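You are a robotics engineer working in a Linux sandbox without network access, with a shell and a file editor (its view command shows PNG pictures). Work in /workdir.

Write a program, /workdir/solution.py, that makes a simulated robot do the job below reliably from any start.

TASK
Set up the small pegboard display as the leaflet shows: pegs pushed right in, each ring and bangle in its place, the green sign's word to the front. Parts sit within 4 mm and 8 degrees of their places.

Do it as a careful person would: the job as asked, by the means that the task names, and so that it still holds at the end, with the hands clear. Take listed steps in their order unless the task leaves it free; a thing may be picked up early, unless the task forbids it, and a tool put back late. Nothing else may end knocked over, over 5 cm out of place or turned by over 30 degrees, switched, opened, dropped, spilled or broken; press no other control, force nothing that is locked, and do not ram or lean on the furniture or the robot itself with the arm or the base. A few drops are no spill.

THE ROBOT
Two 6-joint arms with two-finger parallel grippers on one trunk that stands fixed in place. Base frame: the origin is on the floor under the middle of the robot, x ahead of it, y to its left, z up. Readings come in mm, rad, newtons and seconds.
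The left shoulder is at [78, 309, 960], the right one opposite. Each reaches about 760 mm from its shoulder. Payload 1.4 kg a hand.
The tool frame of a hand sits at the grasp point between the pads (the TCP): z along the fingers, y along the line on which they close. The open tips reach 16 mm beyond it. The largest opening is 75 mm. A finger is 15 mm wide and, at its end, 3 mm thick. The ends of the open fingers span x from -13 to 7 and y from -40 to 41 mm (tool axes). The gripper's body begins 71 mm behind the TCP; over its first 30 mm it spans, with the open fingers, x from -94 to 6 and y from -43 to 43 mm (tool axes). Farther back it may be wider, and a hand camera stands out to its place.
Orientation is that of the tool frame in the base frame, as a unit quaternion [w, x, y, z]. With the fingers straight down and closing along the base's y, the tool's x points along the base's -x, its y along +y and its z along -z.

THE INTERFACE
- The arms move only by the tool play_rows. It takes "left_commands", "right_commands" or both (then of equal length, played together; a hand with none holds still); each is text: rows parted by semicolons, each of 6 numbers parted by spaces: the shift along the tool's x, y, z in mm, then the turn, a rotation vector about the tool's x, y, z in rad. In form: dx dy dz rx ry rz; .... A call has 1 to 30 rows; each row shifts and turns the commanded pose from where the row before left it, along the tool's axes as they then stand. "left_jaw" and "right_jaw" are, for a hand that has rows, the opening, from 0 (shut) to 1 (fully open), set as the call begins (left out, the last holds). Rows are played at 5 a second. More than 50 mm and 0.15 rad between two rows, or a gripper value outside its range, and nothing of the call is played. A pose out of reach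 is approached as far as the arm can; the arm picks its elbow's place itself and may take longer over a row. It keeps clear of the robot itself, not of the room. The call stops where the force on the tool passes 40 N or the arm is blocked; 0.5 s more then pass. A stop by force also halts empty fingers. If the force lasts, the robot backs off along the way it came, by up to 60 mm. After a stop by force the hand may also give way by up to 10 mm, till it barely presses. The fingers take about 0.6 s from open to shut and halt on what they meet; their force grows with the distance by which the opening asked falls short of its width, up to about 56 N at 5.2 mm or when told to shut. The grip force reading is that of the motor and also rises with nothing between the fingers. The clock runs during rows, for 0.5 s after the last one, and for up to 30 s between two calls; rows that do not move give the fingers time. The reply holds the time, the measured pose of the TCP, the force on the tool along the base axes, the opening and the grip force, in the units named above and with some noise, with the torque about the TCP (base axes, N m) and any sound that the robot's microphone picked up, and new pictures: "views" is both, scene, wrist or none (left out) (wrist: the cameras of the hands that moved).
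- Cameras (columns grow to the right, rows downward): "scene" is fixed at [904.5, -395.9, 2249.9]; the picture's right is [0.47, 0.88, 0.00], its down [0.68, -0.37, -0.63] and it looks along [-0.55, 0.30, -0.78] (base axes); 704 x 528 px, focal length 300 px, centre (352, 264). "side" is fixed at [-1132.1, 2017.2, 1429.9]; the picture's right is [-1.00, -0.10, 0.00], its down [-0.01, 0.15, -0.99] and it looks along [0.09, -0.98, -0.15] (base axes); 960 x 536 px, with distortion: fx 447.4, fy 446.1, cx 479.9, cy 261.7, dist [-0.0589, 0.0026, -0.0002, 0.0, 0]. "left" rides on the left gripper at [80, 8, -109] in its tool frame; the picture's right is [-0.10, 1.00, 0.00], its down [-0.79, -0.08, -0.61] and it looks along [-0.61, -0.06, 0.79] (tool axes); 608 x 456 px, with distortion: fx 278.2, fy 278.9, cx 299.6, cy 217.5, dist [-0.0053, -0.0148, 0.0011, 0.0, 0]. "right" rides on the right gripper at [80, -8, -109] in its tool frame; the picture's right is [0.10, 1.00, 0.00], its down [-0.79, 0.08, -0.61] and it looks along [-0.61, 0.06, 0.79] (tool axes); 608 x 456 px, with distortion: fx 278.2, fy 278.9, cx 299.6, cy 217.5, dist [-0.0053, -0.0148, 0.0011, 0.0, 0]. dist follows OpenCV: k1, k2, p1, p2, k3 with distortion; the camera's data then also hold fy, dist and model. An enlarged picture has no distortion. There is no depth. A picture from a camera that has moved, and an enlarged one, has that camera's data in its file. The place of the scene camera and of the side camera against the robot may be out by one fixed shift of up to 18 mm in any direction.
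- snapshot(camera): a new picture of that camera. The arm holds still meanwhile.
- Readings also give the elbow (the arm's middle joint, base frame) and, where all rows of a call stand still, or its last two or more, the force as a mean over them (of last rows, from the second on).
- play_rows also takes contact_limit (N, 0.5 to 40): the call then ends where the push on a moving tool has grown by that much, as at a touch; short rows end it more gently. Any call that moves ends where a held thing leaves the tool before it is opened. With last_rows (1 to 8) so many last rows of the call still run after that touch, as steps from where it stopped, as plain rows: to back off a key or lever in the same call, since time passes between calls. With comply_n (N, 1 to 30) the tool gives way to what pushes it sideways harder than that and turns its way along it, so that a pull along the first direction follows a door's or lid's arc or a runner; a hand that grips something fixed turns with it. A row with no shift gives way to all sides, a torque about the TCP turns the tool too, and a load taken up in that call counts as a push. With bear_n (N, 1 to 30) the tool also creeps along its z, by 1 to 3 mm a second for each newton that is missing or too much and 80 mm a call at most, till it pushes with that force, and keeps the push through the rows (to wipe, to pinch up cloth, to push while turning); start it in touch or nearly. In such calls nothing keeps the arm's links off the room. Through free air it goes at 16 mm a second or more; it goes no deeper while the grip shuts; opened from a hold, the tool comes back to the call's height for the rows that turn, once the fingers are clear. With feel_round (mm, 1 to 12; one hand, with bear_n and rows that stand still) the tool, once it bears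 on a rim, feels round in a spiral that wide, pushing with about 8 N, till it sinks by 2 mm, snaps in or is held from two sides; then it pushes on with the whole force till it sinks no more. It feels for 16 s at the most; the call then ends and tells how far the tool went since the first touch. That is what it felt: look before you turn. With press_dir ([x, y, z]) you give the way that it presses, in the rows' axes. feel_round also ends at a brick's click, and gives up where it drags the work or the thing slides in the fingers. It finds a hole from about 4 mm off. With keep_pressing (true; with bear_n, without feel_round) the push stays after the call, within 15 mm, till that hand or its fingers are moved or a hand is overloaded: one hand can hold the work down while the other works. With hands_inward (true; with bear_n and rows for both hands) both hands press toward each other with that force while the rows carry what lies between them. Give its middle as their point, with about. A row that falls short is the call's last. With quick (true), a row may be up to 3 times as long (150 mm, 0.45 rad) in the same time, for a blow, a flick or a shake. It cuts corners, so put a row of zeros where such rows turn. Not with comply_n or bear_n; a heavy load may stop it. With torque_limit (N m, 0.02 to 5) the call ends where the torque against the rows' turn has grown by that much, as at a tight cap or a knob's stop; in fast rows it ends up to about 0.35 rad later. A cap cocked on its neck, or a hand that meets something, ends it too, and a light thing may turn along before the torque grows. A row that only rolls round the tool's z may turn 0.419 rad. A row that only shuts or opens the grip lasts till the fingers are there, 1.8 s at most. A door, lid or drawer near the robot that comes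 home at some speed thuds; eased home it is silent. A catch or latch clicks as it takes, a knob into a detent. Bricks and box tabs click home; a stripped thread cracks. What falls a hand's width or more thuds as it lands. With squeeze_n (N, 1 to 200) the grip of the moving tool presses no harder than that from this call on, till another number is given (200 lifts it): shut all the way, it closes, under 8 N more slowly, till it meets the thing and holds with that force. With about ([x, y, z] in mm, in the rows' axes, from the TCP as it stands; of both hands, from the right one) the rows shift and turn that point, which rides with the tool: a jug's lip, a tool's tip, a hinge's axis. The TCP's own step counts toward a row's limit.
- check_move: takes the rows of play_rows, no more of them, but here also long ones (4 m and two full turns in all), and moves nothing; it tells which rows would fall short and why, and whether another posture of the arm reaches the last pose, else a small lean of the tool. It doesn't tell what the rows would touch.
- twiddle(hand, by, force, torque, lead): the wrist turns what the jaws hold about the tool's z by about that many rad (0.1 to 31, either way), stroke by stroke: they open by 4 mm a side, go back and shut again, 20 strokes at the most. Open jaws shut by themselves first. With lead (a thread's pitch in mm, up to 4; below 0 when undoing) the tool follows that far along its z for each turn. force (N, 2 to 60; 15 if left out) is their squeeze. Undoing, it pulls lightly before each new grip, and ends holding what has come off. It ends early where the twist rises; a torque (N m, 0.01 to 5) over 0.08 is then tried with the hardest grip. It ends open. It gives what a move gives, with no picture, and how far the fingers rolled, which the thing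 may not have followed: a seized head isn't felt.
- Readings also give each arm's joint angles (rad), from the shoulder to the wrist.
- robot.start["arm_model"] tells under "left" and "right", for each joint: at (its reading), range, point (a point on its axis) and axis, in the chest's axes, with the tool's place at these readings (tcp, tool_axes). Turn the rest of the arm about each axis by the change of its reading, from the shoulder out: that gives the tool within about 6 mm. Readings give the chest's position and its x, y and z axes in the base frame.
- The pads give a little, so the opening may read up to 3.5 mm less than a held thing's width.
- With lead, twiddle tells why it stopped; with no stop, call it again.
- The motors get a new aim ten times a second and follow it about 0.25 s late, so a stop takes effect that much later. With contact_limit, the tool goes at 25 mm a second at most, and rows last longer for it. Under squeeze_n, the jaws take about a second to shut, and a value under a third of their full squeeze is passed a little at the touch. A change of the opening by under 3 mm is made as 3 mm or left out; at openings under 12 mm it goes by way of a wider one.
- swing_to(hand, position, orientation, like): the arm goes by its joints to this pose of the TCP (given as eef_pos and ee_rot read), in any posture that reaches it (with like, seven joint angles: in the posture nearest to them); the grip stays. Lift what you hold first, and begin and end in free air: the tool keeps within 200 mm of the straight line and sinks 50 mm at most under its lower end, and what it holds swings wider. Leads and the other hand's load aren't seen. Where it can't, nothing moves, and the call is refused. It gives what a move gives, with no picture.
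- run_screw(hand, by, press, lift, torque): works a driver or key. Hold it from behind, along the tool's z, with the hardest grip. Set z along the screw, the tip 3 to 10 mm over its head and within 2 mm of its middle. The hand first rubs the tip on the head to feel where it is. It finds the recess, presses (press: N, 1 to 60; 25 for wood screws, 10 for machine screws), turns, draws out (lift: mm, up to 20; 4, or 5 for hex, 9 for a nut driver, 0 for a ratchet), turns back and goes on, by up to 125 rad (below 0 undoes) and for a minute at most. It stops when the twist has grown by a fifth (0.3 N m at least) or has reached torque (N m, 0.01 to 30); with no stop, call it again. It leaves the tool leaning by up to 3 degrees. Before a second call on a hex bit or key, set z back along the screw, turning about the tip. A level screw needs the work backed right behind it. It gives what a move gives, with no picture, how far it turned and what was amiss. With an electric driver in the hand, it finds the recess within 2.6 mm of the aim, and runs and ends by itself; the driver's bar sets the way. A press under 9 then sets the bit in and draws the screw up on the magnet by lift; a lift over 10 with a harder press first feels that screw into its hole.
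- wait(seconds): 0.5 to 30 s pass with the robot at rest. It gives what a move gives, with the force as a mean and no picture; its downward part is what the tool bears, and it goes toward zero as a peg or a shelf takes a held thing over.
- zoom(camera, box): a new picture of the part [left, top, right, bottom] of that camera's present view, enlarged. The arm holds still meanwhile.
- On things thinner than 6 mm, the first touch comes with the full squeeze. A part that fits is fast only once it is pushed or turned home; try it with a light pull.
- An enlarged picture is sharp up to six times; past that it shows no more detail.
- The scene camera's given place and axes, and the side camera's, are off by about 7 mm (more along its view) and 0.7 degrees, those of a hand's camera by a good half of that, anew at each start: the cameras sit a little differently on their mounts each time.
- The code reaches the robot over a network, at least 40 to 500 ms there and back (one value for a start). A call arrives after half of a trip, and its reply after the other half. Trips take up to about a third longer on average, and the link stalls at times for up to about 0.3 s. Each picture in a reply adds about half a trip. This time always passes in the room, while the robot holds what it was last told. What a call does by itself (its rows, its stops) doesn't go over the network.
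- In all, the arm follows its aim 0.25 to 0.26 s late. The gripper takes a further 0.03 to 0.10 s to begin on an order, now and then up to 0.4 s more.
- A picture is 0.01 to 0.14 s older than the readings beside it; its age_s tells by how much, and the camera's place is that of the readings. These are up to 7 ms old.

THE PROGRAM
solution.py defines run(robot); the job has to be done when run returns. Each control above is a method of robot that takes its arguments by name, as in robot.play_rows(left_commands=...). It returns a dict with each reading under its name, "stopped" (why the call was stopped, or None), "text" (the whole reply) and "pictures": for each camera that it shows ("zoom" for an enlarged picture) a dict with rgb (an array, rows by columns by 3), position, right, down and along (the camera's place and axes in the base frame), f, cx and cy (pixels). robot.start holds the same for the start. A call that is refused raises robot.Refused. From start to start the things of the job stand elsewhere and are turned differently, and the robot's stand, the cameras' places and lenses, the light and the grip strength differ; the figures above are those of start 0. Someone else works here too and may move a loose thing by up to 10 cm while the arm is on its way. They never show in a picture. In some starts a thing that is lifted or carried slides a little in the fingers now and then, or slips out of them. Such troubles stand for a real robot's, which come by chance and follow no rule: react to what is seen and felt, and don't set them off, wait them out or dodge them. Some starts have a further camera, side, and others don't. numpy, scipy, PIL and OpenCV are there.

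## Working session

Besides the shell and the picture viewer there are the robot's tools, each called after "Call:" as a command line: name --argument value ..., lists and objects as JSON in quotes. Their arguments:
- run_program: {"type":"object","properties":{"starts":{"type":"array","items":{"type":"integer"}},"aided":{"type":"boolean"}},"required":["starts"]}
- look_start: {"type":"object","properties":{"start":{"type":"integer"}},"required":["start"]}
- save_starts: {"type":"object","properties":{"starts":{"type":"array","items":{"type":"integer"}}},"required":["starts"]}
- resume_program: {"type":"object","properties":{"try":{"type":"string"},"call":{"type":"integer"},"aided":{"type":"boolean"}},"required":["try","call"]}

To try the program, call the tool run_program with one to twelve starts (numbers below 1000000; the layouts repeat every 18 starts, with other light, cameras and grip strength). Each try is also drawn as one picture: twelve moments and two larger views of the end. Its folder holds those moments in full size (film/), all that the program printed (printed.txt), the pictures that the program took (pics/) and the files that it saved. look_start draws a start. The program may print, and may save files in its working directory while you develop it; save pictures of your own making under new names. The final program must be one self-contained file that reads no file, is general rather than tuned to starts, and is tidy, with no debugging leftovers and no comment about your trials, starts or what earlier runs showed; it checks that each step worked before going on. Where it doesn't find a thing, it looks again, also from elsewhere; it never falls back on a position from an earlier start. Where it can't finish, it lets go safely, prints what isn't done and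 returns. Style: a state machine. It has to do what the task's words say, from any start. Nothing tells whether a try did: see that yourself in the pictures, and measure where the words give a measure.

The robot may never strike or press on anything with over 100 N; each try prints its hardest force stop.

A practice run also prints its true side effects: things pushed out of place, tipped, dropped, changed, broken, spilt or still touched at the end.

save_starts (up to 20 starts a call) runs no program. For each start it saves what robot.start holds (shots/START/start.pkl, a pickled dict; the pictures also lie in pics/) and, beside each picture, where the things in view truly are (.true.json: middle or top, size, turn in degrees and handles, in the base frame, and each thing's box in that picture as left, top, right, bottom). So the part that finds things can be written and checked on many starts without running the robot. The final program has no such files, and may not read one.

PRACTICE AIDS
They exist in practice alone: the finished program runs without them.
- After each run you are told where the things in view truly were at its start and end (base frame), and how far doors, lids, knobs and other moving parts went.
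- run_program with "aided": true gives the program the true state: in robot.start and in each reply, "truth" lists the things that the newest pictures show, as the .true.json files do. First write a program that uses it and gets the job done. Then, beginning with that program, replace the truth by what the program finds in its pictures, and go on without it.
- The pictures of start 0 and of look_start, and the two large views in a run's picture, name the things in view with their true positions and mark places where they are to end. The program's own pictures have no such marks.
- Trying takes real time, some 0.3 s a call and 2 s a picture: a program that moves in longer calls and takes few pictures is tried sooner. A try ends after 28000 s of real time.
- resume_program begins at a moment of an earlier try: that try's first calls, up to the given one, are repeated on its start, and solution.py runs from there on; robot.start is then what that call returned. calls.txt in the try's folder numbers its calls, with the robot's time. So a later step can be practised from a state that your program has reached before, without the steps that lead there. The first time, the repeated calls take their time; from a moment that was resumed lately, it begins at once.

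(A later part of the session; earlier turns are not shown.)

```bash
cd /workdir; cat dev/act.py
```

```text
from plan import *
#BEGIN


# ---------------------------------------------------------------- looking

# How freely a mounted thing may shift (mm) along and turn (degrees) about the display's axes.
PLAY = {"board": (3, 3, 1, 0.3, 1.5, 1), "peg": (4, 0.3, 0.3, 0.1, 1.2, 0.8), "shelf": (3, 0.7, 0.7, 0.5, 2, 1),
        "cone": (2, 2, 0.7, 2, 2, 0.1), "ring": (0.7, 0.7, 2.5, 4, 4, 0.1), "bangle": (4, 1, 0.7, 0.1, 3, 5),
        "sign": (0.7, 4, 1.5, 1.5, 2, 0.5)}


class Lost(Trouble):
    """A thing is not where it was thought to be."""

    def __init__(self, thing):
        super().__init__("the %s is not where it was" % thing.kind)
        self.thing = thing


def around(thing, margin):
    return apply(thing.pose, CORNERS * (thing.shape.half + margin))


def picture(arm, points=None):
    """A picture from the hand at rest, enlarged round some points if they are given."""
    arm.rest(2)
    if points is not None:
        wide = View(arm, arm.robot.start["pictures"][arm.name])
        pixels = np.clip(wide.project(points), 0, wide.size)
        half = np.clip(np.max(np.ptp(pixels, axis=0) / wide.size), 1 / 6, 1) * wide.size / 2
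        middle = np.clip((pixels.min(0) + pixels.max(0)) / 2, half, wide.size - half)
        if half[0] < 0.42 * wide.size[0]:
            box = [int(v) for v in np.r_[middle - half, middle + half]]
            return View(arm, arm.robot.zoom(camera=arm.name, box=box)["pictures"]["zoom"])
    return View(arm, arm.robot.snapshot(camera=arm.name)["pictures"][arm.name])


def looseness(bench, thing, viewer, reach):
    """How freely a thing may shift (mm) and turn (degrees) along and about the axes of a frame, and that frame."""
    if thing.holder:
        play = {"peg": (1.2, 0.6, 1.2, 2.5, 5, 0.1), "bangle": (2, 0.8, 2, 4, 2.5, 1.5)}.get(thing.family, (2, 0.8, 2, 1.5, 2.5, 1.5))
        return play if thing.holder is viewer else (2, 2, 2, 1.5, 1.5, 1.5), thing.holder.pose @ shift(z=8)
    if thing.carrier is None:
        return resting_play(thing.kind, thing.pose, reach)
    pivot = apply(thing.pose, {"board": (0, 0, -105), "peg": (0, 0, 28)}.get(thing.family, (0, 0, 0)))
    scale = max(reach / 9, 1) ** np.array([1, 1, 0, 0, 0, 1]) if thing is bench.board else 1
    return np.multiply(PLAY[thing.family], scale), pose(bench.foot.pose[:3, :3], pivot)


def sight(bench, thing, views, reach=6.0):
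    """Refits a thing where it is thought to be; tells whether the pictures bear it out, or None if it is hidden."""
    ringed = thing.kind == "cone" and len(bench.riders(thing)) > 1
    T, screens = thing.pose, bench.screens(*bench.riders(thing) if ringed else [thing], size=0)
    play, frame = looseness(bench, thing, views[0].arm, reach)

    def variants(S):
        """Other poses to start from: long things also fit fairly well when slid along, a held peg may have swivelled
        between the pads, a cone may stand on the rim of its recess, and holes are found only from close by."""
        if thing.kind == "peg":
            swivels = [frame @ turn("y", a) @ inv(frame) @ T for a in (-16, -8, 8, 16) if thing.holder]
            return swivels + [S @ shift(z=z) for z in (-5, 5)]
        if thing.kind == "cone" and thing.carrier is bench.shelf:
            return [T @ shift(z=-22) @ turn(axis, a) @ shift(z=24) for axis in "xy" for a in (-9, 9)]
        if thing.carrier is bench.foot:
            ticks = 7 * np.arange(-(reach // 7), reach // 7 + 1)
            return [T @ shift(x, y) for x in ticks for y in ticks]
        slides = (-30, -20, -10, 10, 20, 30) if thing.carrier is None else (-6, 6) * (thing.kind == "sign")
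        return [S @ shift(y=y) for y in slides if thing.shape.half[1] > 60]

    found = careful_fit(*((RINGED, None) if ringed else (thing.shape, thing.colour)), T, views, play, reach, screens, frame, variants)
    if found.seen < 24:
        return None
    if found.merit < 0.5 or (found.support < 0.45 and found.edges < (0.65 if thing.holder else 0.75)):
        return False
    if thing.holder is views[0].arm and thing.kind != "peg":
        # A part that is half hidden is measured worse than it was in free air.
        thing.seen = max(thing.seen, found.seen)
        if found.seen < 0.8 * thing.seen and np.linalg.norm(found.pose[:3, 3] - T[:3, 3]) < 4:
            return True
    if thing.carrier is bench.foot:
        bench.foot.put(standing(spot_of(found.pose @ inv(SEAT))))
    thing.put(found.pose, thing.carrier)
    return True


def track(bench, thing, views):
    """Sights a thing, and widens the search as long as the pictures speak against it."""
    for reach in (6.0, 14.0, 22.0)[:3 if thing.shape.half.max() > 100 else 2]:
        shows = sight(bench, thing, views, reach)
        if shows is not False:
            break
    return shows


def relocate(bench, thing, views, area):
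    """Searches an area of the bench for a thing that has been moved; tells whether it was found."""
    others = [t.pose[:3, 3] for t in bench.all(thing.family) if t is not thing and t.kind == thing.kind]
    screens = bench.screens(*bench.riders(thing))
    for found in find(thing.kind, views, area, len(others) + 1, screens):
        T = found.pose
        if found.support > 0.65 and found.seen > 40 and all(np.linalg.norm(T[:3, 3] - p) > 15 for p in others):
            if thing.kind == "sign":
                T = faced(T, views, screens)
            thing.put(T)
            return True
    return False


def vantage(arm, point, direction, distance, solids, screens):
    """A posture from which the hand's camera sees a point from about a direction and a distance."""
    random = np.random.default_rng(2)
    n = 4000
    back = unit(unit(np.array(direction, float)) + random.normal(0, 0.3, (n, 3)))
    away = distance * random.uniform(0.8, 1.4, n)
    across = unit(np.cross(back, random.normal(0, 1, (n, 3))))
    cameras = np.tile(np.eye(4), (n, 1, 1))
    cameras[:, :3] = np.stack([across, np.cross(-back, across), -back, point + away[:, None] * back], -1)
    q = arm.solve(cameras @ turn("x", -20) @ inv(arm.mount))
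    cost = np.sum((back - unit(np.array(direction, float))) ** 2, 1) * 8 + np.log(away / distance) ** 2 * 6 + 0.1 * np.abs(q[:, 5])
    order = np.array([k for k in np.argsort(cost) if arm.room(q[k]) > 0.08][:300], int)
    if len(order):
        order = order[(arm.clearance(q[order], solids) > 24) & (arm.apart(q[order]) > 40)]
    for k in order:
        if not hidden(cameras[k, :3, 3], point[None], screens)[0]:
            return q[k]
    return None


# ---------------------------------------------------------------- handling

FRICTION = 0.42
WEIGHTS = {"foot": 7.5, "board": 5.7, "shelf": 0.65, "sign": 0.9, "bangle": 0.2}


def holds(arm, grip):
    return grip.width - 4.5 < arm.gap < grip.width + 3


def attach(bench, thing, T, arm, grip):
    """Notes that an arm has taken a thing which lay at T; the pads have centred it."""
    local = inv(arm.pose) @ T
    local[1, 3] -= apply(local, grip.pose[:3, 3])[1]
    thing.put(arm.pose @ local, arm)
    thing.grip, thing.seen = grip, 0
    bear(bench, thing)


def bear(bench, thing):
    """Has the arm allow for the bulk and the weight of what it holds."""
    arm = thing.holder
    arm.load = np.vstack([rider.balls(inv(arm.pose) @ rider.pose) for rider in bench.riders(thing)])
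    arm.forces = {"weight": (thing.local[:3, 3], WEIGHTS.get(thing.family, 0.1) * UP)}


def unload(arm):
    arm.load, arm.forces = np.zeros((0, 4)), {}


def move(arm, goal, step=15.0, **options):
    """Moves straight to a pose; a stop on the way is a trouble."""
    if not arm.line(goal, step, **options) or arm.short_of(goal):
        raise Trouble("the %s arm was held up" % arm.name)


def yield_to(arm, goal, step=4.0):
    """Aims at a pose without leading the joints, so that what the hand touches can guide it."""
    if not arm.send(arm.spaced([arm.aim(arm.to_read(arm.solve(goal)))], step)):
        raise Trouble("the %s arm was stopped" % arm.name)


def close_in(arm, goal, by, tolerance=1.2):
    """Brings the fingers exactly to a pose, coming from a shift of some millimetres."""
    move(arm, moved(goal, by), 10.0)
    arm.settle(goal, (0, 0, 10), tolerance, 25.0)


def tilted(thing, place, vertex, shift_by, about_x, about_y):
    """The tool pose with the held thing near its place, tilted about one of its vertices."""
    return place @ pose(p=np.add(vertex, shift_by)) @ turn("x", about_x) @ turn("y", about_y) @ pose(p=-vertex) @ inv(thing.local)


def seat_board(arm, board, place):
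    """Puts one corner of the tilted board into the slot, against its corner, and then rights the board."""
    vertex = np.array([-9, 130, -117.5])
    tip, weight = apply(board.local, vertex), arm.forces["weight"]

    def at(x, y, depth, about_x, about_y):
        return tilted(board, place, vertex, (x, y, 28 - depth), -about_x, -about_y)

    move(arm, at(4, -5, -8, 3, 10))
    arm.settle(at(4, -5, -8, 3, 10), tip, 1.5, 100)
    move(arm, at(4, -5, 8, 3, 10), 3.0, learn=0)
    arm.forces["press"] = (tip, place[:3, :3] @ [-1.5, 1.5, -1.5])
    for step in ((8, 3, 10), (9, 3, 7), (11, 3, 4), (13, 3, 2), (14, 3, 0), (15, 2, 0), (17, 1, 0), (22, 0, 0), (30, 0, 0)):
        yield_to(arm, at(0, 0, *step))
    arm.forces = {"weight": weight}
    yield_to(arm, at(0, 0, 40, 0, 0))
    arm.forces = {"press": (np.zeros(3), -12 * UP)}
    arm.rest()


def seat_sign(arm, sign, place):
    """Lays the front lip of the tilted sign against the board's face and then rights the sign."""
    side = np.sign(inv(sign.local)[1, 3] - 100 * inv(sign.local)[1, 2] + 1e-6)
    vertex = np.array([-9.8, 70 * side, -22.3])
    tip = apply(sign.local, vertex)

    def at(x, depth, about_x, about_y):
        return tilted(sign, place, vertex, (x, 0, 14 - depth), -about_x * side, -about_y)

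    move(arm, at(-3, -4, 2, 10))
    arm.settle(at(-3, -4, 2, 10), tip, 0.8, 70)
    move(arm, at(-3, 5, 2, 10), 3.0, learn=0)
    move(arm, at(2.5, 5.5, 2, 10), 3.0, learn=0)
    for step in ((2.5, 6.5, 2, 6), (2.5, 7.5, 2, 2), (2.5, 8, 2, 0), (2, 9, 1, 0), (1.5, 11, 0, 0), (0.8, 13, 0, 0)):
        move(arm, at(*step), 3.0, learn=0)


def give(bench, peg):
    """How far the board may lean back at the height of a peg before it stands firm."""
    return 2.0 + 0.03 * (peg.pose[2, 3] - bench.foot.pose[2, 3])


def sunk(peg, view, place):
    """How deep a peg is in its hole, told by how much of its thin end shows against the board."""
    near, z = unit(apply(inv(peg.pose), view.eye) * [1, 1, 0]), np.arange(23.5, 38.6, 0.5)
    lines = [apply(peg.pose, 4.9 * near + z[:, None] * UP), apply(peg.pose, 7 * near + (z[:, None] - 22) * UP),
             apply(place, circle(21.5 * UP, *np.eye(3)[:2], 15.0, len(z))[0])]
    end, body, board = tint(view.sample(view.blurred(0.5), np.array(lines))) * [0.3, 1, 1]
    showing = np.linalg.norm(end - np.median(board, 0), axis=1) - np.linalg.norm(end - np.median(body, 0), axis=1)
    return 38.8 - z[np.cumsum(np.r_[0, showing[:-1]]).argmax()]


def wiggle(arm, point, start, end, across, sway, phase=0.0, rows=28):
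    """Goes from one pose to another while the wrist sways a point of the tool to all sides in the plane of two axes."""
    n = np.arange(1, rows + 1)
    heading, size = phase + np.pi * n / rows, sway * np.sin(np.pi * n / 3.5)
    path = arm.solve(np.array([moved(end, max(0, 1 - 1.4 * k / rows) * (start - end)[:3, 3]) for k in n]))
    levers = across @ jacobian(arm.base, arm.q, apply(arm.pose, point))[:3, 3:5]
    path[:, 3:5] += np.c_[np.cos(heading), np.sin(heading)] * size[:, None] @ np.linalg.pinv(levers, 0.15).T
    if not arm.send(arm.lead(path)[0][1::2]):
        raise Trouble("the %s arm was stopped" % arm.name)


def seat_peg(bench, arm, peg, place):
    """Rubs the peg's tip lightly on the hole and works it in; after a miss it backs off and aims anew.

    place() gives the peg's present place. Positions are those of the tip, from the mouth of the hole."""
    def at(position):
        return place() @ pose(p=position - 17.3 * UP) @ inv(peg.local)

    def tip():
        return apply(peg.local, (0, 0, 38.8))

    def look():
        view = picture(arm, apply(peg.pose, CORNERS * [60, 60, 42] + [0, 0, 10]))
        if not holds(arm, peg.grip):
            raise Lost(peg)
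        if not track(bench, bench.board, [view]):
            raise Lost(bench.board)
        sight(bench, peg, [view], 4.0)
        return view, apply(inv(place()) @ arm.pose, tip()) - 21.5 * UP

    # One camera tells the distance along its line of sight least well; a touch shows where the face seems to be.
    face, drift = -0.9, np.zeros(3)
    for attempt in range(7):
        move(arm, at(-5 * UP), 6.0, learn=0)
        ray = 21.5 * UP - apply(inv(place()), look()[0].eye)
        mouth = face * ray / ray[2]
        arm.settle(at(mouth - 1.5 * UP), tip(), 0.7, 20.0, tries=7)
        start, reached, stalls = mouth - drift, 0.0, 0
        arm.forces["press"] = (tip(), 1.0 * place()[:3, 2])
        while stalls < (3 if reached else 1):
            end = start + UP * (min(6.5, 17.5 - reached) if reached else give(bench, peg) / 2)
            wiggle(arm, tip(), at(start), at(end), place()[:3, :2].T, 3.3 + 0.3 * attempt + stalls, 0.9 * (attempt + stalls))
            view, start = look()
            depth = sunk(peg, view, place())
            if min(depth, start[2] + 1.5) > 12:
                return
            stalls, reached = (0, depth) if depth > max(reached + 1, 2.9) else (stalls + 1, reached)
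        del arm.forces["press"]
        move(arm, moved(arm.pose, -(reached + 4) * place()[:3, 2]), 3.0, learn=0)
        if not reached:
            face = (face + np.clip(start[2], -2.5, 1.5)) / 2
            drift = np.clip(0.5 * drift + 0.3 * (start - mouth), -2, 2) * [1, 1, 0]
    raise Trouble("a peg does not find its hole")


def press_peg(bench, arm, peg, place, extra):
    """Pushes a peg right in with the tips of the shut fingers, which sway so that it does not bind."""
    axis, R, tip = place[:3, 2], arm.pose[:3, :3], np.array([5.0, 0, 16])
    home = pose(R, apply(place, (0, 0, -39)) - 1.5 * UP - R @ tip)
    clear = moved(home, (min((inv(place) @ peg.pose)[2, 3], 0) - 3.5) * axis)
    move(arm, moved(clear, -7 * axis))
    arm.grip(0, rows=4)
    arm.settle(clear, tip, 1.0, 10.0)
    wiggle(arm, tip, clear, moved(home, (0.6 * give(bench, peg) + extra) * axis), place[:3, :2].T, 1.5, rows=21)


def lower(arm, thing, place, heights=(4.0, 0.0), push=0.0):
    """Brings the held thing down to its place, centring it at each of some heights, and pushes it on (N)."""
    goal, middle = place @ inv(thing.local), thing.local[:3, 3]
    move(arm, moved(goal, (heights[0] + 2) * UP), 6.0)
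    for height in heights:
        miss = arm.settle(moved(goal, height * UP), middle, 0.7, 30.0, np.diag([1, 1, 0.6]), 12 if height > 0 else 3)
        if miss > (2.5 if height > 0 else 4.0):
            raise Trouble("the %s does not come down to its place" % thing.kind)
    if push:
        arm.forces["press"] = (middle, -push * UP)
        arm.rest(3)


def drag(arm, foot, grip, way):
    """Slides the pinched foot along a way of spots. The arm bears part of its weight and makes up for the friction."""
    soles, ahead, aim = CORNERS[::2] * [50, 135, 17], np.zeros(3), spot_of(foot.pose)
    local = inv(arm.pose) @ foot.pose
    lift = 3.0 if abs(grip.pose[1, 3]) > 60 else 5.0
    shares = np.maximum(WEIGHTS["foot"] - lift * (1 + soles[:, 1] * grip.pose[1, 3] / 135 ** 2), 0) / 4
    for spot in list(way[4:-2:4]) + [way[-1]] * 3:
        headings = unit(apply(standing(spot), soles) - apply(foot.pose, soles))
        arm.forces = dict(enumerate(zip(apply(local, soles), FRICTION * shares[:, None] * headings)))
        arm.forces["weight"] = (np.array([0, 0, 12.0]), lift * UP)
        path = arm.solve(standing(sweep(aim, spot + ahead)[1:]) @ inv(local))
        if arm.room(path).min() < -0.02 or not arm.follow(path, 6.0, learn=0):
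            return
        aim = spot + ahead
        foot.put(standing(spot_of(arm.pose @ local)))
        lag = spot - spot_of(foot.pose)
        lag[2] = (lag[2] + 180) % 360 - 180
        if not holds(arm, grip) or np.any(np.abs(lag) > [35, 35, 14]):
            return
        if np.all(spot == way[-1]) and np.all(np.abs(lag) < [3, 4, 1.2]):
            return
        ahead = np.clip(ahead + 0.8 * lag, [-20, -20, -10], [20, 20, 10])
```

```bash
cd /workdir; sed -n 1,320p dev/job.py
```

```text
from act import *
from collections import Counter
from contextlib import suppress
from enum import Enum, auto
#BEGIN


# ---------------------------------------------------------------- the job

SURVEY = {
    "right": [[-0.34, -0.23, 2.52, 0.54, 0.75, 1.67], [0.59, 0.58, 1.29, 0.74, 1.14, 1.46],
              [1.01, 0.34, 1.33, 1.12, 1.49, 0.37], [0.29, 0.54, 1.17, 1.2, 1.81, -0.19],
              [0.88, 0.69, 0.84, 1.11, 1.96, -1.36], [0.56, 0.32, 1.38, 1.26, 2.06, -1.69],
              [1.35, -0.16, 2.02, 1.26, 2.31, -1.6], [1.34, -0.8, 2.34, 0.92, 2.13, -1.59],
              [1.1, 0.21, 2.22, 0.79, 2.3, -1.15], [1.24, 0.33, 2.3, -0.3, 2.42, -1.72],
              [0.72, 0.09, 2.54, -0.3, 2.03, -1.58], [0.4, -0.3, 2.2, 0.6, 1.57, 0.0]],
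    "left": [[0.39, -0.24, 2.05, 0.85, 2.32, -1.57], [0.22, 0.09, 1.68, 1.29, 2.26, -1.71],
             [-0.62, 0.72, 0.9, 0.99, 1.86, -1.77], [-0.85, 0.55, 1.0, 1.27, 1.69, 0.12],
             [-0.16, 0.28, 1.16, 1.33, 1.53, 0.3], [-1.4, 0.34, 1.31, 1.33, 1.03, 1.41],
             [-0.87, 0.57, 1.12, 0.8, 1.27, 1.72], [-1.3, 0.21, 1.67, 1.27, 0.93, 1.53],
             [-1.12, 0.48, 2.11, -0.05, 0.72, 1.59], [-1.4, 0.1, 2.35, -0.2, 1.0, 1.3],
             [-1.32, -0.5, 2.25, 1.13, 0.77, 1.6], [-0.7, -0.5, 2.0, 0.9, 1.57, 0.0]]}
# Until the bench has been seen, the arms keep out of where low things, the board and the leaflet may stand.
UNSEEN = [Box(shift(665, 0, 750), (535, 1000, 50)), Box(shift(515, 325, 845), (315, 175, 145)),
          Box(shift(885, 0, 840), (315, 1000, 140))]
PATIENCE = 8
# For things that are lowered into place: the heights (mm) at which they are centred, and the push (N) that seats them.
DESCENTS = {"shelf": ((6, 1.5, -1), 0), "ring": ((20, 13, 6.5, 1.5), 3.5), "cone": ((7, 2.5, -0.5), 1), "bangle": ((3, 0), 0)}


def parked(arm):
    return np.array([0.6 * arm.sign, -0.6, 1.9, 1.2, np.pi / 2, 0])


class Goal:
    """Where a thing is to go: its final pose on another thing, or a pose at which it rests on the bench."""

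    def __init__(self, thing, host, local):
        self.thing, self.host, self.local, self.final = thing, host, local, host is not None
        self.placed, self.done, self.picks, self.misses = False, False, 0, 0

    @property
    def place(self):
        return self.local if self.host is None else self.host.pose @ self.local

    def station(self, board):
        return destination(self.thing, self.place, board) if self.final else lying(self.thing, self.place)

    def misfit(self):
        """Distance (mm) and angle (degrees) of the thing from its place."""
        off = inv(self.place) @ self.thing.pose
        if isinstance(self.thing.shape, Turned):
            angle = np.degrees(np.arccos(min(abs(off[2, 2]) if self.thing.shape.bore else off[2, 2], 1)))
        else:
            angle = min(np.degrees(np.linalg.norm(log((off @ like)[:3, :3]))) for like in self.thing.likes())
        return np.linalg.norm(off[:3, 3]), angle

    def sits(self, leniency):
        """Whether the thing is in its place; with a leniency of 1 the limits are nearly those of the task."""
        limits = np.array({"peg": (2.0, 6.5), "ring": (2.8, 4.0), "cone": (2.8, 4.5)}.get(self.thing.kind, (2.8, 6.5)))
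        return bool(np.all(self.misfit() < limits + min(leniency, 1) * ((3.8, 7.8) - limits)))


def leaflet(bench):
    """The steps of the leaflet in their order."""
    board, cones, rings = bench.board, bench.all("cone"), bench.all("ring")
    rings = min(rings, rings[::-1], key=lambda r: sum(np.sum((a.pose - b.pose)[:3, 3] ** 2) for a, b in zip(r, cones)))
    return ([Goal(board, bench.foot, SEAT)]
            + [Goal(peg, board, peg_place(hole)) for peg, hole in zip(bench.all("peg"), PEG_HOLES)]
            + [Goal(bench.shelf, board, SHELF_PLACE)]
            + [goal for ring, cone, recess in zip(rings, cones, RECESSES)
               for goal in (Goal(ring, cone, RING_PLACE), Goal(cone, bench.shelf, recess))]
            + [Goal(bangle, board, bangle_place(bangle.kind)) for bangle in bench.all("bangle")]
            + [Goal(bench.sign, board, SIGN_PLACE)])


class State(Enum):
    SURVEY = auto()
    PREPARE = auto()
    SLIDE = auto()
    CHOOSE = auto()
    PICK = auto()
    CARRY = auto()
    HAND_OVER = auto()
    PLACE = auto()
    PRESS = auto()
    CHECK = auto()
    RECOVER = auto()
    SEARCH = auto()
    INSPECT = auto()
    FINISH = auto()


class Job:
    """The state machine. Each state is the method of its name and returns the next state."""

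    def __init__(self, robot):
        self.arms = left, right = [Arm(robot, "left"), Arm(robot, "right")]
        left.other, right.other = right, left
        self.bench, self.steps = None, []
        self.step = self.goal = self.like = self.meeting = self.viewer = self.trouble = self.missing = None
        self.course, self.aside, self.prepared, self.inspected, self.slides = None, None, False, False, 0
        self.exits, self.troubles = {left: [], right: []}, Counter()

    def run(self, state=State.SURVEY):
        while state is not None:
            state = self.enter(state)

    def enter(self, state):
        try:
            return getattr(self, state.name.lower())()
        except Trouble as trouble:
            print("%s: %s" % (state.name.lower(), trouble))
            self.trouble = trouble
            return None if state is State.FINISH else State.RECOVER

    # ------------------------------------------------------------ helpers of the states

    def withdraw(self, arm):
        """Backs out of a tight place by the way that was noted on coming in."""
        exits, self.exits[arm] = self.exits[arm], []
        for T in exits:
            move(arm, T)

    def park(self, arm):
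        self.withdraw(arm)
        if np.abs(arm.q - parked(arm)).max() > 0.15:
            arm.go(parked(arm), self.bench.solids())

    def travel(self, arm, goal):
        """Takes an arm, with what it holds, by a free way to a pose or posture."""
        held = next((t for t in self.bench.things if t.holder is arm), None)
        self.withdraw(arm)
        if not any(t.holder is arm.other for t in self.bench.things):
            self.park(arm.other)
        upright = held.local[:3, 2] if held and (held.kind == "board" or len(self.bench.riders(held)) > 1) else None
        arm.go(goal, self.bench.solids(), 20.0 if held is self.bench.board else 35.0, upright=upright)

    def planned_board(self):
        """The pose that the board has or will have in the foot."""
        if self.bench.board.carrier is self.bench.foot:
            return self.bench.board.pose
        return (self.bench.foot.pose if self.course is None else standing(self.course[-1])) @ SEAT

    def later(self, thing):
        """The solids that will be there when a thing's turn comes."""
        bench, F = self.bench, self.planned_board() @ inv(SEAT)
        order = [bench.foot] + [step.thing for step in self.steps]
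        mounted = [(t, T) for t, T in [(bench.foot, F)] + display(bench, F) if order.index(t) < order.index(thing)]
        return [s for t, T in mounted for s in t.solids(T)] + bench.solids(thing, *(t for t, _ in mounted))

    def transfer(self):
        thing = self.step.thing
        if self.aside is None:
            return Transfer(self.bench, self.arms, thing, self.step.station(self.planned_board()))
        B = self.planned_board()
        T = next((T for t, T in display(self.bench, B @ inv(SEAT)) if t is thing), self.step.place)
        return Transfer(self.bench, self.arms, thing, destination(thing, T, B), self.later(thing))

    def approach(self, arm, thing, grip, station, like):
        """Brings the open hand round a thing, looking at it on the way; tells whether it had stayed in its place."""
        self.withdraw(arm)
        arm.escape(self.bench.solids())
        arm.grip(grip.opening, rows=2)
        seen = thing is self.missing
        for hover in (1, 0):
            before, stops = thing.pose, station().backed(station().poses[like] @ grip.pose)
            if hover:
                self.travel(arm, stops[hover])
            else:
                move(arm, stops[hover])
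            self.exits[arm] = list(stops[1:])
            shows = sight(self.bench, thing, [picture(arm, around(thing, 40 if hover else 15))])
            seen = seen or shows
            if shows is False or not (hover or seen):
                raise Lost(thing)
            if np.linalg.norm(thing.pose[:3, 3] - before[:3, 3]) > 7:
                return False
        tool = station().poses[like] @ grip.pose
        self.exits[arm] = list(station().backed(tool))
        back = unit(self.exits[arm][0][:3, 3] - tool[:3, 3])
        if thing.kind == "foot":
            close_in(arm, moved(tool, 8 * back), 2 * back)
            move(arm, tool, 4.0, learn=0)
        else:
            close_in(arm, tool, 3 * back)
        return True

    def inspect_hand(self, thing):
        """Measures how a thing sits in the hand. The board is too near the hand's camera for that."""
        view = picture(thing.holder, around(thing, 10))
        if not holds(thing.holder, thing.grip):
            raise Lost(thing)
        if thing is not self.bench.board:
            track(self.bench, thing, [view])
        bear(self.bench, thing)

    def view_from(self, point, direction, distance, screens):
        """Brings the camera of an empty hand to see a point from about a direction; returns that arm."""
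        free = [arm for arm in self.arms if not any(t.holder is arm for t in self.bench.things)]
        for arm in sorted(free, key=lambda a: np.linalg.norm(a.base[:3, 3] - point - distance * unit(direction))):
            q = vantage(arm, point, direction, distance, self.bench.solids(), screens)
            if q is not None:
                self.travel(arm, q)
                return arm
        raise Trouble("no camera gets the view that is needed")

    def watcher(self, arm, goal):
        """The hand whose camera shows a thing at its place; the other hand is brought there if it is needed."""
        if not goal.final or goal.thing.kind not in ("board", "sign"):
            return arm
        point = apply(goal.place, (0, 0, -60) if goal.thing.kind == "board" else (0, 0, -30))
        direction = goal.place[:3, :3] @ (-1, 0.4 * arm.other.sign, 0.5 if goal.thing.kind == "board" else 0.1)
        q = vantage(arm.other, point, direction, 290.0, self.bench.solids(), [])
        if q is None:
            raise Trouble("the other hand cannot see the %s" % goal.thing.kind)
        arm.other.go(q, self.bench.solids())
        return arm.other

    def observe(self, viewer, goal):
        """Measures a thing near its place and the thing that it goes on, both in one picture; tells whether it shows."""
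        thing, host, bench = goal.thing, goal.host, self.bench
        points = np.vstack([around(thing, 8), apply(goal.place, CORNERS * (thing.shape.half + 8))])
        if host is bench.board:
            span = [9, 135, 90] if thing is bench.sign else [9, 55, 55]
            points = np.vstack([points, apply(host.pose, CORNERS * span + goal.local[:3, 3] * [0, 1, 1])])
        if host is bench.shelf:
            points = np.vstack([points, around(host, 4)])
        view = picture(viewer, points)
        if thing.holder and not holds(thing.holder, thing.grip):
            raise Lost(thing)
        for bearer in (bench.board, bench.shelf):
            if host in bench.riders(bearer)[1:]:
                sight(bench, bearer, [view])
        if host is not None and track(bench, host, [view]) is False:
            raise Lost(host)
        shows = track(bench, thing, [view])
        if thing.holder:
            if shows is False:
                raise Lost(thing)
            bear(bench, thing)
        return shows

    # ------------------------------------------------------------ the states

    def survey(self):
        left, right = self.arms
        left.follow([left.q - [0, 0.3, 0, 0, 0, 0]])
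        left.go(parked(left), UNSEEN)
        views = []
        for arm in (right, left):
            for q in SURVEY[arm.name]:
                arm.go(q, UNSEEN)
                views.append(picture(arm))
            arm.go(parked(arm), UNSEEN)
        calibrate(views)
        balance(views)
        self.bench = Bench([Thing(kind, T) for kind, T in inventory(views)], views)
        self.steps = leaflet(self.bench)
        for arm in self.arms:
            arm.postures = easy_postures(arm)
        return State.PREPARE

    def prepare(self):
        """Gets the foot to where the arms reach all of the display, and fetches what the display would shut in."""
        bench = self.bench
        self.step, self.aside = self.steps[0], None
        awkward, corners, blocking = awkwardness(bench, self.arms, bench.foot.pose), [], []
        if awkward > 2.1 + 0.3 * self.slides:
            corners, blocking = foot_plan(bench, self.arms)
        if corners and awkward > awkwardness(bench, self.arms, standing(corners[-1])) + 0.4:
            self.course = np.vstack([corners[0]] + [sweep(a, b)[1:] for a, b in zip(corners, corners[1:])])
            if not blocking:
                return State.SLIDE
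            thing, keep_out = blocking[0], [Box(F, FOOT.half + 10) for F in standing(self.course[::-2])]
        else:
            self.course, keep_out = None, []
            thing = next((s.thing for s in self.steps if s.thing.kind != "board" and self.shut_in(s.thing)), None)
            if thing is None:
                self.prepared = True
                return State.CHOOSE
        self.step, self.aside = next(s for s in self.steps if s.thing is thing), keep_out
        return State.PICK

    def shut_in(self, thing):
        """Whether the hands will not get at a thing once the parts before it are mounted."""
        solids, uses = self.later(thing), [source(self.bench, thing)]
        if thing.kind == "cone":
            uses = [(uses[0][0], [g for g in GRIPS["cone"] if g.places]),
                    (Station(thing.pose @ RING_PLACE @ thing.likes(), [45 * UP]), GRIPS["ring"])]
        return any(min(rate(arm, grips, station, solids).min() for arm in self.arms) > 3.5 for station, grips in uses)

    def slide(self):
        bench, foot = self.bench, self.bench.foot
        self.slides += 1
        arm, grip, n = stroke(bench, self.arms, self.course)
        if arm is None:
            raise Trouble("no hand can slide the foot")
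        if self.approach(arm, foot, grip, lambda: Station(foot.pose, [0 * UP]), 0):
            arm.grip(0)
            if holds(arm, grip):
                drag(arm, foot, grip, self.course[:n])
            unload(arm)
            arm.grip(grip.opening)
            self.exits[arm] = [moved(arm.pose, d) for d in ABOVE]
            self.withdraw(arm)
            if not track(bench, foot, [picture(arm)]):
                raise Lost(foot)
        return State.PREPARE

    def choose(self):
        if not self.prepared:
            return State.PREPARE
        self.step, self.aside = next((s for s in self.steps if not s.done), None), None
        if self.step is not None and self.step.placed:
            return State.CHECK
        # Once the bangles hang, the parts under them are out of reach.
        if not self.inspected and (self.step is None or self.step.thing is self.bench.all("bangle")[0]):
            return State.INSPECT
        return State.FINISH if self.step is None else State.PICK
```

```bash
cd /workdir; sed -n 320,610p dev/job.py
```

```text
        return State.FINISH if self.step is None else State.PICK

    def pick(self):
        bench, thing, plan = self.bench, self.step.thing, self.transfer()
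        self.step.picks += 1
        if self.step.picks > 2 * PATIENCE:
            return State.FINISH
        cost, arm, grip, like = plan.pick() if self.aside is None else (np.inf, None, None, None)
        if arm is None:
            cost, arm, grip, like = plan.pick(plan.rests(self.aside))
        if arm is None:
            raise Trouble("no hand can take the %s" % thing.kind)
        if not self.approach(arm, thing, grip, lambda: source(bench, thing)[0], like):
            return State.PICK
        station = source(bench, thing)[0]
        arm.grip(0, grip.squeeze)
        if not holds(arm, grip):
            arm.grip(grip.opening)
            raise Lost(thing)
        attach(bench, thing, station.poses[like], arm, grip)
        self.exits[arm] = [moved(arm.pose, d) for d in station.way]
        self.withdraw(arm)
        return State.CARRY

    def carry(self):
        """Measures how the thing sits in the hand and decides how it gets on from there."""
        thing, plan = self.step.thing, self.transfer()
        arm = thing.holder
        self.inspect_hand(thing)
        grip = Grip(inv(thing.local), thing.grip.opening, thing.grip.width, places=thing.grip.places)
        if self.aside is None:
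            costs = plan.placing(arm, [grip])[0]
            if np.isfinite(costs.min()):
                self.goal, self.like = self.step, int(costs.argmin())
                return State.PLACE
            cost, *self.meeting = plan.handing(arm, grip)
            if np.isfinite(cost):
                return State.HAND_OVER
        rests = plan.rests(self.aside)
        costs = rate(arm, [grip], rests, plan.solids)[0]
        if np.isinf(costs.min()):
            raise Trouble("the %s cannot be set down" % thing.kind)
        self.goal, self.like = Goal(thing, None, rests.poses[costs.argmin()]), 0
        return State.PLACE

    def hand_over(self):
        bench, thing, (posture, grip) = self.bench, self.step.thing, self.meeting
        giver, taker = thing.holder, thing.holder.other
        self.travel(giver, posture)
        self.inspect_hand(thing)
        tool = thing.pose @ grip.pose
        taker.grip(grip.opening, rows=2)
        self.travel(taker, tool @ shift(z=-55))
        self.exits[taker] = [tool @ shift(z=-55)]
        if not sight(bench, thing, [picture(taker, around(thing, 10))]):
            raise Lost(thing)
        tool = thing.pose @ grip.pose
        close_in(taker, tool, -3 * tool[:3, 2], 1.0)
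        taker.grip(0)
        if not holds(taker, grip):
            taker.grip(grip.opening)
            raise Trouble("the other hand misses the %s" % thing.kind)
        opening, self.exits[taker] = thing.grip.opening, []
        attach(bench, thing, thing.pose, taker, grip)
        unload(giver)
        giver.grip(opening)
        self.exits[giver] = [giver.pose @ shift(z=-55)]
        self.park(giver)
        return State.CARRY

    def place(self):
        bench, goal, thing = self.bench, self.goal, self.goal.thing
        arm = thing.holder

        def station():
            return goal.station(self.planned_board())

        def stops():
            return [moved(station().poses[self.like] @ inv(thing.local), d) for d in station().way]

        self.travel(arm, stops()[1])
        viewer = self.watcher(arm, goal)
        self.observe(viewer, goal)
        self.exits[arm] = stops()[1:]
        move(arm, stops()[0])
        for _ in range(3):
            self.observe(viewer, goal)
            if np.linalg.norm(thing.pose[:3, 3] - (stops()[0] @ thing.local)[:3, 3]) < 4.0:
                break
            arm.settle(stops()[0], thing.local[:3, 3], 1.5, 30.0)
        self.exits[arm] = stops()
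        place = station().poses[self.like]
        if goal.final and thing is bench.board:
            seat_board(arm, thing, place)
        elif goal.final and thing is bench.sign:
            seat_sign(arm, thing, place)
            self.centre_sign(arm, viewer, goal)
        elif goal.final and thing.kind == "peg":
            seat_peg(bench, arm, thing, lambda: station().poses[self.like])
        else:
            lower(arm, thing, place, *DESCENTS[thing.family] if goal.final else ())
        unload(arm)
        arm.rest()
        thing.put(goal.place if goal.final and thing.kind != "peg" else thing.pose, goal.host)
        goal.placed, self.inspected, self.viewer = True, False, viewer
        self.exits[arm] = list(station().backed(arm.pose))
        arm.grip(thing.grip.opening)
        if goal.final and thing.kind == "peg":
            return State.PRESS
        self.withdraw(arm)
        if goal.final:
            return State.CHECK
        self.viewer = None
        if self.observe(arm, goal) is False:
            raise Lost(thing)
        return State.CHOOSE

    def press(self):
        """Pushes a peg right in, with the hand that has just had it if there is one."""
        bench, step, arm = self.bench, self.step, self.viewer
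        if arm is None or not self.exits[arm]:
            cost, arm, grip, like = self.transfer().pick()
            if arm is None:
                raise Trouble("no hand gets at the peg")
            station = source(bench, step.thing)[0]
            hovers = list(station.backed(station.poses[like] @ grip.pose))
            self.travel(arm, hovers[1])
            self.exits[arm] = hovers
            self.observe(arm, step)
        press_peg(bench, arm, step.thing, step.place, min(1.5 * step.misses, 4))
        step.thing.put(step.place, step.host)
        self.withdraw(arm)
        self.viewer, self.inspected = arm, False
        return State.CHECK

    def centre_sign(self, arm, viewer, goal):
        """Slides the sign along the board's edge to the middle and presses it down."""
        sign = goal.thing
        for _ in range(3):
            self.observe(viewer, goal)
            off = (inv(goal.place) @ sign.pose)[:3, 3]
            if off[2] > 7:
                raise Trouble("the sign does not straddle the board")
            if abs(off[1]) < 1.0:
                break
            axes = goal.place[:3, :3].T
            arm.settle(moved(goal.place @ inv(sign.local), UP), sign.local[:3, 3], 0.7, 40.0, axes * [[0.3], [1], [0.3]], 6)
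        arm.forces = {"press": (sign.local[:3, 3], -3 * UP)}
        arm.rest()

    def check(self):
        """Measures whether a thing that has been let go sits in its place. A cone shows that only from the front."""
        step, thing, viewer, self.viewer = self.step, self.step.thing, self.viewer, None
        if viewer is None or thing.kind == "cone" or not self.observe(viewer, step):
            direction = self.planned_board()[:3, :3] @ (-1, 0.5 * (-1) ** self.troubles[step], 0.6)
            viewer = self.view_from(step.place[:3, 3], direction, 220.0, self.bench.screens(thing, step.host))
            if not self.observe(viewer, step):
                raise Lost(thing)
        step.done = step.sits(step.misses / 4) or step.misses >= 6
        return State.CHOOSE if step.done else self.redo(step)

    def redo(self, step):
        print("the %s is off by %.1f mm and %.0f degrees" % (step.thing.kind, *step.misfit()))
        self.step, step.done, step.misses = step, False, step.misses + 1
        step.placed = step.thing.kind == "peg" and step.misfit()[0] < 13
        return State.PRESS if step.placed else State.PICK

    def inspect(self):
        """Measures all mounted parts with both cameras at once, and goes back to the first that is amiss."""
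        bench, board, seen = self.bench, self.bench.board, {}
        self.step = None
        for arm in self.arms:
            self.park(arm)
        for arm in self.arms:
            direction = board.pose[:3, :3] @ (-1, 0.55 * arm.sign, 0.4)
            q = vantage(arm, apply(board.pose, (-30, 0, 15)), direction, 290.0, bench.solids(), TRUNK)
            if q is not None:
                arm.go(q, bench.solids())
                if not track(bench, board, [picture(arm, around(board, 10))]):
                    raise Lost(board)
                seen[arm] = board.pose
        for step in [s for s in self.steps[1:] if s.done and seen]:
            for thing in [step.host] * (step.thing.kind == "ring") + [step.thing]:
                if step.thing.kind != "cone":
                    views = [picture(arm, around(thing, 14)).corrected(board.pose @ inv(B)) for arm, B in seen.items()]
                    shows = track(bench, thing, views)
            if shows is False:
                step.done = False
                return State.CHOOSE
            if not step.sits(0.6 + step.misses / 8) and step.misses < 6:
                return self.redo(step)
        self.inspected = True
        return State.CHOOSE

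    def recover(self):
        """Backs out, and goes on from where things now are."""
        self.troubles[self.step] += 1
        if self.troubles[self.step] > PATIENCE:
            return State.FINISH
        if self.bench is None:
            return State.SURVEY
        for thing in [t for t in self.bench.things if t.holder]:
            arm = thing.holder
            arm.forces.pop("press", None)
            arm.rest(2)
            if not holds(arm, thing.grip):
                unload(arm)
                thing.put(thing.pose)
                self.step.placed, self.trouble = False, Lost(thing)
        for arm in self.arms:
            self.withdraw(arm)
        self.viewer = None
        if isinstance(self.trouble, Lost) and not self.trouble.thing.holder:
            self.missing = self.trouble.thing
            return State.SEARCH
        return self.resume()

    def resume(self):
        return State.CARRY if self.step and self.step.thing.holder else State.CHOOSE

    def search(self):
        """Looks for a missing thing: at its place if it was mounted, round about, and then all over the bench."""
        bench = self.bench
        thing = bench.board if self.missing is bench.board.carrier else self.missing
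        if thing.carrier is not None and self.still_mounted(thing):
            return self.resume()
        here, rise = np.r_[thing.pose[:2, 3], TABLE + 20], 0.4 if thing is bench.board else 1
        near = tuple(here[[0, 0, 1, 1]] + np.array([-1, 1, -1, 1]) * (130 + thing.shape.half.max()))
        close = [(here, direction) for direction in ((-0.3, 0, 1), (-0.6, -0.7, rise), (-0.6, 0.7, rise))]
        wide = [(np.array([x, y, TABLE]), (-0.3, -y / 600, 1)) for y in (-330, -110, 110, 330) for x in (300, 600)]
        views = []
        for area, lookouts in ((near, close), (BENCH, wide)):
            for point, direction in lookouts:
                with suppress(Trouble):
                    views.append(picture(self.view_from(point, direction, 260.0, bench.screens(thing))))
            if views and relocate(bench, thing, views, area):
                break
        else:
            raise Lost(thing)
        for step in self.steps:
            if step.thing is thing and thing.carrier is None:
                step.placed = step.done = False
        self.prepared &= thing is not bench.foot
        self.missing = next((t for t in bench.riders(thing)[1:] if thing.carrier is None and not track(bench, t, views)), None)
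        if self.missing is None:
            self.missing = thing
            return self.resume()
        return State.SEARCH

    def still_mounted(self, thing):
        """Looks from the front whether a thing is at its place after all."""
        bench = self.bench
        bearers = [t for t in (bench.board, bench.shelf, *bench.all("cone")) if thing in bench.riders(t)[1:]]
        for side in (0.1, -0.6, 0.6):
            with suppress(Trouble):
                direction = self.planned_board()[:3, :3] @ (-1, side, 0.5)
                arm = self.view_from(thing.pose[:3, 3], direction, 290.0, bench.screens(thing, *bearers))
                shows = [track(bench, t, [picture(arm, around(t, 25))]) for t in bearers + [thing]]
                if shows[-1]:
                    return True
        return False

    def finish(self):
        """Sets down whatever is still held, takes the hands away and tells what is left undone."""
        for thing in [t for t in (self.bench.things if self.bench else []) if t.holder]:
            arm = thing.holder
            with suppress(Trouble):
                self.put_down(thing)
            arm.grip(thing.grip.opening)
        for arm in self.arms if self.bench else []:
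            with suppress(Trouble):
                self.park(arm)
        for step in self.steps:
            if not (step.done and step.sits(1)):
                print("not done: the %s is not in its place" % step.thing.kind)

    def put_down(self, thing):
        arm, solids = thing.holder, self.bench.solids()
        spots = [T @ like for T in free_spots(thing, solids, self.bench.foot.pose) for like in thing.likes()]
        if spots:
            costs = rate(arm, [Grip(inv(thing.local), thing.grip.opening, 0)], Station(spots, [30 * UP]), solids)[0]
            if np.isfinite(costs.min()):
                self.travel(arm, moved(spots[costs.argmin()] @ inv(thing.local), 30 * UP))
                lower(arm, thing, spots[costs.argmin()])
        thing.put(thing.pose)
        unload(arm)


def run(robot):
    Job(robot).run()
```

```bash
cd /workdir; cat tmp/dry.py tmp/build.py tmp/full.sh tmp/res.sh tmp/show.sh tmp/ed.py tmp/ow.py dev/rec.py; cat solution.py
```

```text
"dry run: ideal fake robot, perfect perception"
from ow import *
import job,act,core,traceback
from job import *
def send(s,commands,**o):
    COUNT[0]+=1
    commands=np.clip(commands,LOW+.004,HIGH-.004)
    s.rows(commands); q=commands[-1]; before=s.read
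    r=q-s.bias-s.effort(q)/STIFFNESS; d=r-s.read; s.read=s.read+np.sign(d)*np.maximum(np.abs(d)-BAND,0)
    s.way=np.clip(s.way+(s.read-before)/.003,-1,1)
    if 'jaw' in o: s.gap=o['jaw']
    return True
COUNT=[0,0]
Arm.send=send
def pic(arm,points=None): COUNT[1]+=1
for m in(job,act): m.picture=pic; m.sight=lambda *a,**k:True
def holds(arm,grip): arm.gap=grip.width; return True
job.holds=act.holds=holds
job.seat_peg=lambda bench,arm,peg,place: move(arm,place()@shift(z=-3)@inv(peg.local))
class J(Job):
    def __init__(s,L):
        s.bench,s.arms,_=world(L); s.steps=leaflet(s.bench)
        s.step = s.goal = s.like = s.meeting = s.viewer = s.trouble = s.missing = None
        s.course, s.aside, s.prepared, s.slides = None, None, False, 0
        s.exits={a:[] for a in s.arms}; s.log=[]
        for a in s.arms: a.read=a.to_read(parked(a)); a.command=forward(a.stand,a.read)
    def enter(s,state):
        t=time.time()
        try: n=getattr(s,state.name.lower())()
        except Trouble as e:
            s.log.append('TROUBLE %s %s: %s @%s'%(state.name,s.step.thing.kind,e,[f.name for f in traceback.extract_tb(e.__traceback__)][1:])); pickle.dump((s.__dict__,state),open('dry%d.pkl'%L,'wb'))
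            th=s.step.thing
            if s.aside is not None or state in(State.PREPARE,State.SLIDE): return None
            for a in s.arms: unload(a); s.exits[a]=[]; a.read=a.to_read(parked(a)); a.command=forward(a.stand,a.read)
            th.put(s.step.place,s.step.host); s.step.done=True; return State.CHOOSE
        th=s.step.thing if s.step else None
        if state is State.PICK and th.holder: s.log.append('| %s%s:%s%d'%('~' if s.aside is not None else '',th.kind,th.holder.name[0],GRIPS[th.family].index(th.grip)))
        if state is State.HAND_OVER: s.log.append('>')
        if state is State.SLIDE: s.log.append('slide%s'%spot_of(s.bench.foot.pose).round().tolist())
        if state is State.PLACE and not s.goal.final: s.log.append('rest%s'%th.pose[:2,3].round().astype(int).tolist())
        if time.time()-t>8: s.log.append('(%s %.0fs)'%(state.name,time.time()-t))
        if len(s.log)>150: return None
        return n
for L in map(int,sys.argv[1:]):
    t0=time.time(); COUNT[:]=0,0; j=J(L)
    try: j.run(State.PREPARE)
    except Exception: traceback.print_exc()
    print('L%d'%L,' '.join(j.log).replace('TROUBLE','\n   TROUBLE'),COUNT,'%.0fs'%(time.time()-t0),flush=True)
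import re,sys
head='''"""Sets up the pegboard display as the leaflet shows.

Both hand cameras first survey the bench. From these pictures the program finds the arms' true kinematics and all
parts of the kit. A state machine then takes the parts through the leaflet's steps. Each part is looked at before it
is taken, in the hand, over its place and after it has been let go; what is amiss is searched for or done again.
"""
from collections import Counter
from contextlib import suppress
from enum import Enum, auto

'''
parts=[open('/workdir/dev/core.py').read().rstrip()+'\n']
for m in ('cal','see','find','plan','act','job'):
    parts.append(open('/workdir/dev/%s.py'%m).read().split('#BEGIN\n',1)[1].rstrip()+'\n')
open(sys.argv[1] if len(sys.argv)>1 else '/workdir/solution.py','w').write(head+''.join(parts))
#!/bin/bash
# usage: full.sh 'stop expression'
cat > /workdir/solution.py <<EOT
import sys; sys.path.insert(0,'/workdir/dev')
from dbg import *
def run(robot):
    begin(robot,lambda j,s: $1)
EOT
#!/bin/bash
# usage: res.sh folder call 'stop expression' ['before statement']
cat > /workdir/solution.py <<EOT
import sys; sys.path.insert(0,'/workdir/dev')
from dbg import *
def before(j):
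    ${4:-pass}
def run(robot):
    resume(robot,'$1',$2,lambda j,s: $3,before)
EOT
#!/bin/bash
# condensed log: show.sh RUN [from call]
awk -v c=${2:-0} -F'[][]' '$2>=c' /workdir/runs/$1/log.txt | grep -v "CARRY\|CHOOSE\|  grip\|  by " | sed 's/  */ /g; s/ sight//' | cut -c1-150
def sub(f,*pairs):
    p='/workdir/dev/'+f; s=open(p).read()
    for a,b in zip(pairs[::2],pairs[1::2]):
        assert s.count(a)==1,(s.count(a),a)
        s=s.replace(a,b)
    open(p,'w').write(s)
def cut(f,a,b,new):
    p='/workdir/dev/'+f; s=open(p).read(); i=s.index(a); j=s.index(b,i+1) if b else len(s)
    open(p,'w').write(s[:i]+new+s[j:])
"offline world"
from tr import *
from plan import *
def world(L):
    b,A,E=pickle.load(open('/workdir/tmp/w%d.pkl'%L,'rb'))
    for a in A: a.postures=easy_postures(a); a.read=park(a); a.way=np.zeros(6)
    for t in b.things: t.shape=KINDS[t.kind][0]
    return b,A,None
Arm.routes=0; Arm.synchronous=True
"development only: logs calls and saves state"
import pickle, time, io, numpy as np
np.set_printoptions(precision=2,suppress=True,linewidth=200)
class Rec:
    def __init__(s,robot):
        s.robot=robot; s.start=robot.start; s.Refused=robot.Refused; s.log=[]; s.n=0; s.truth=robot.start.get('truth')
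    def __getattr__(s,name):
        if name.startswith('__'): raise AttributeError(name)
        f=getattr(s.robot,name)
        def g(**kw):
            s.n+=1; r=f(**kw)
            if r.get('truth'): s.truth=r['truth']
            s.log.append(dict(n=s.n,name=name,kw=kw,r={k:v for k,v in r.items() if k!='pictures'}))
            return r
        return g
    def save(s): pickle.dump(s.log,open('log.pkl','wb'))
    def mark(s,tag,state):
        class P(pickle.Pickler):
            def persistent_id(self,o): return 'robot' if o is s else None
        with open('mark_%s.pkl'%tag,'wb') as f: P(f).dump((s.n,s.start,state))
        print('MARK',tag,s.n)
    def load(s,path):
        class U(pickle.Unpickler):
            def persistent_load(self,o): return s
        s.n,s.start,state=U(open(path,'rb')).load(); return state
import sys; sys.path.insert(0,'/workdir/dev')
from dbg import *
def run(robot):
    begin(robot,lambda j,s: j.step is not None and j.step.troubles>=4)
```

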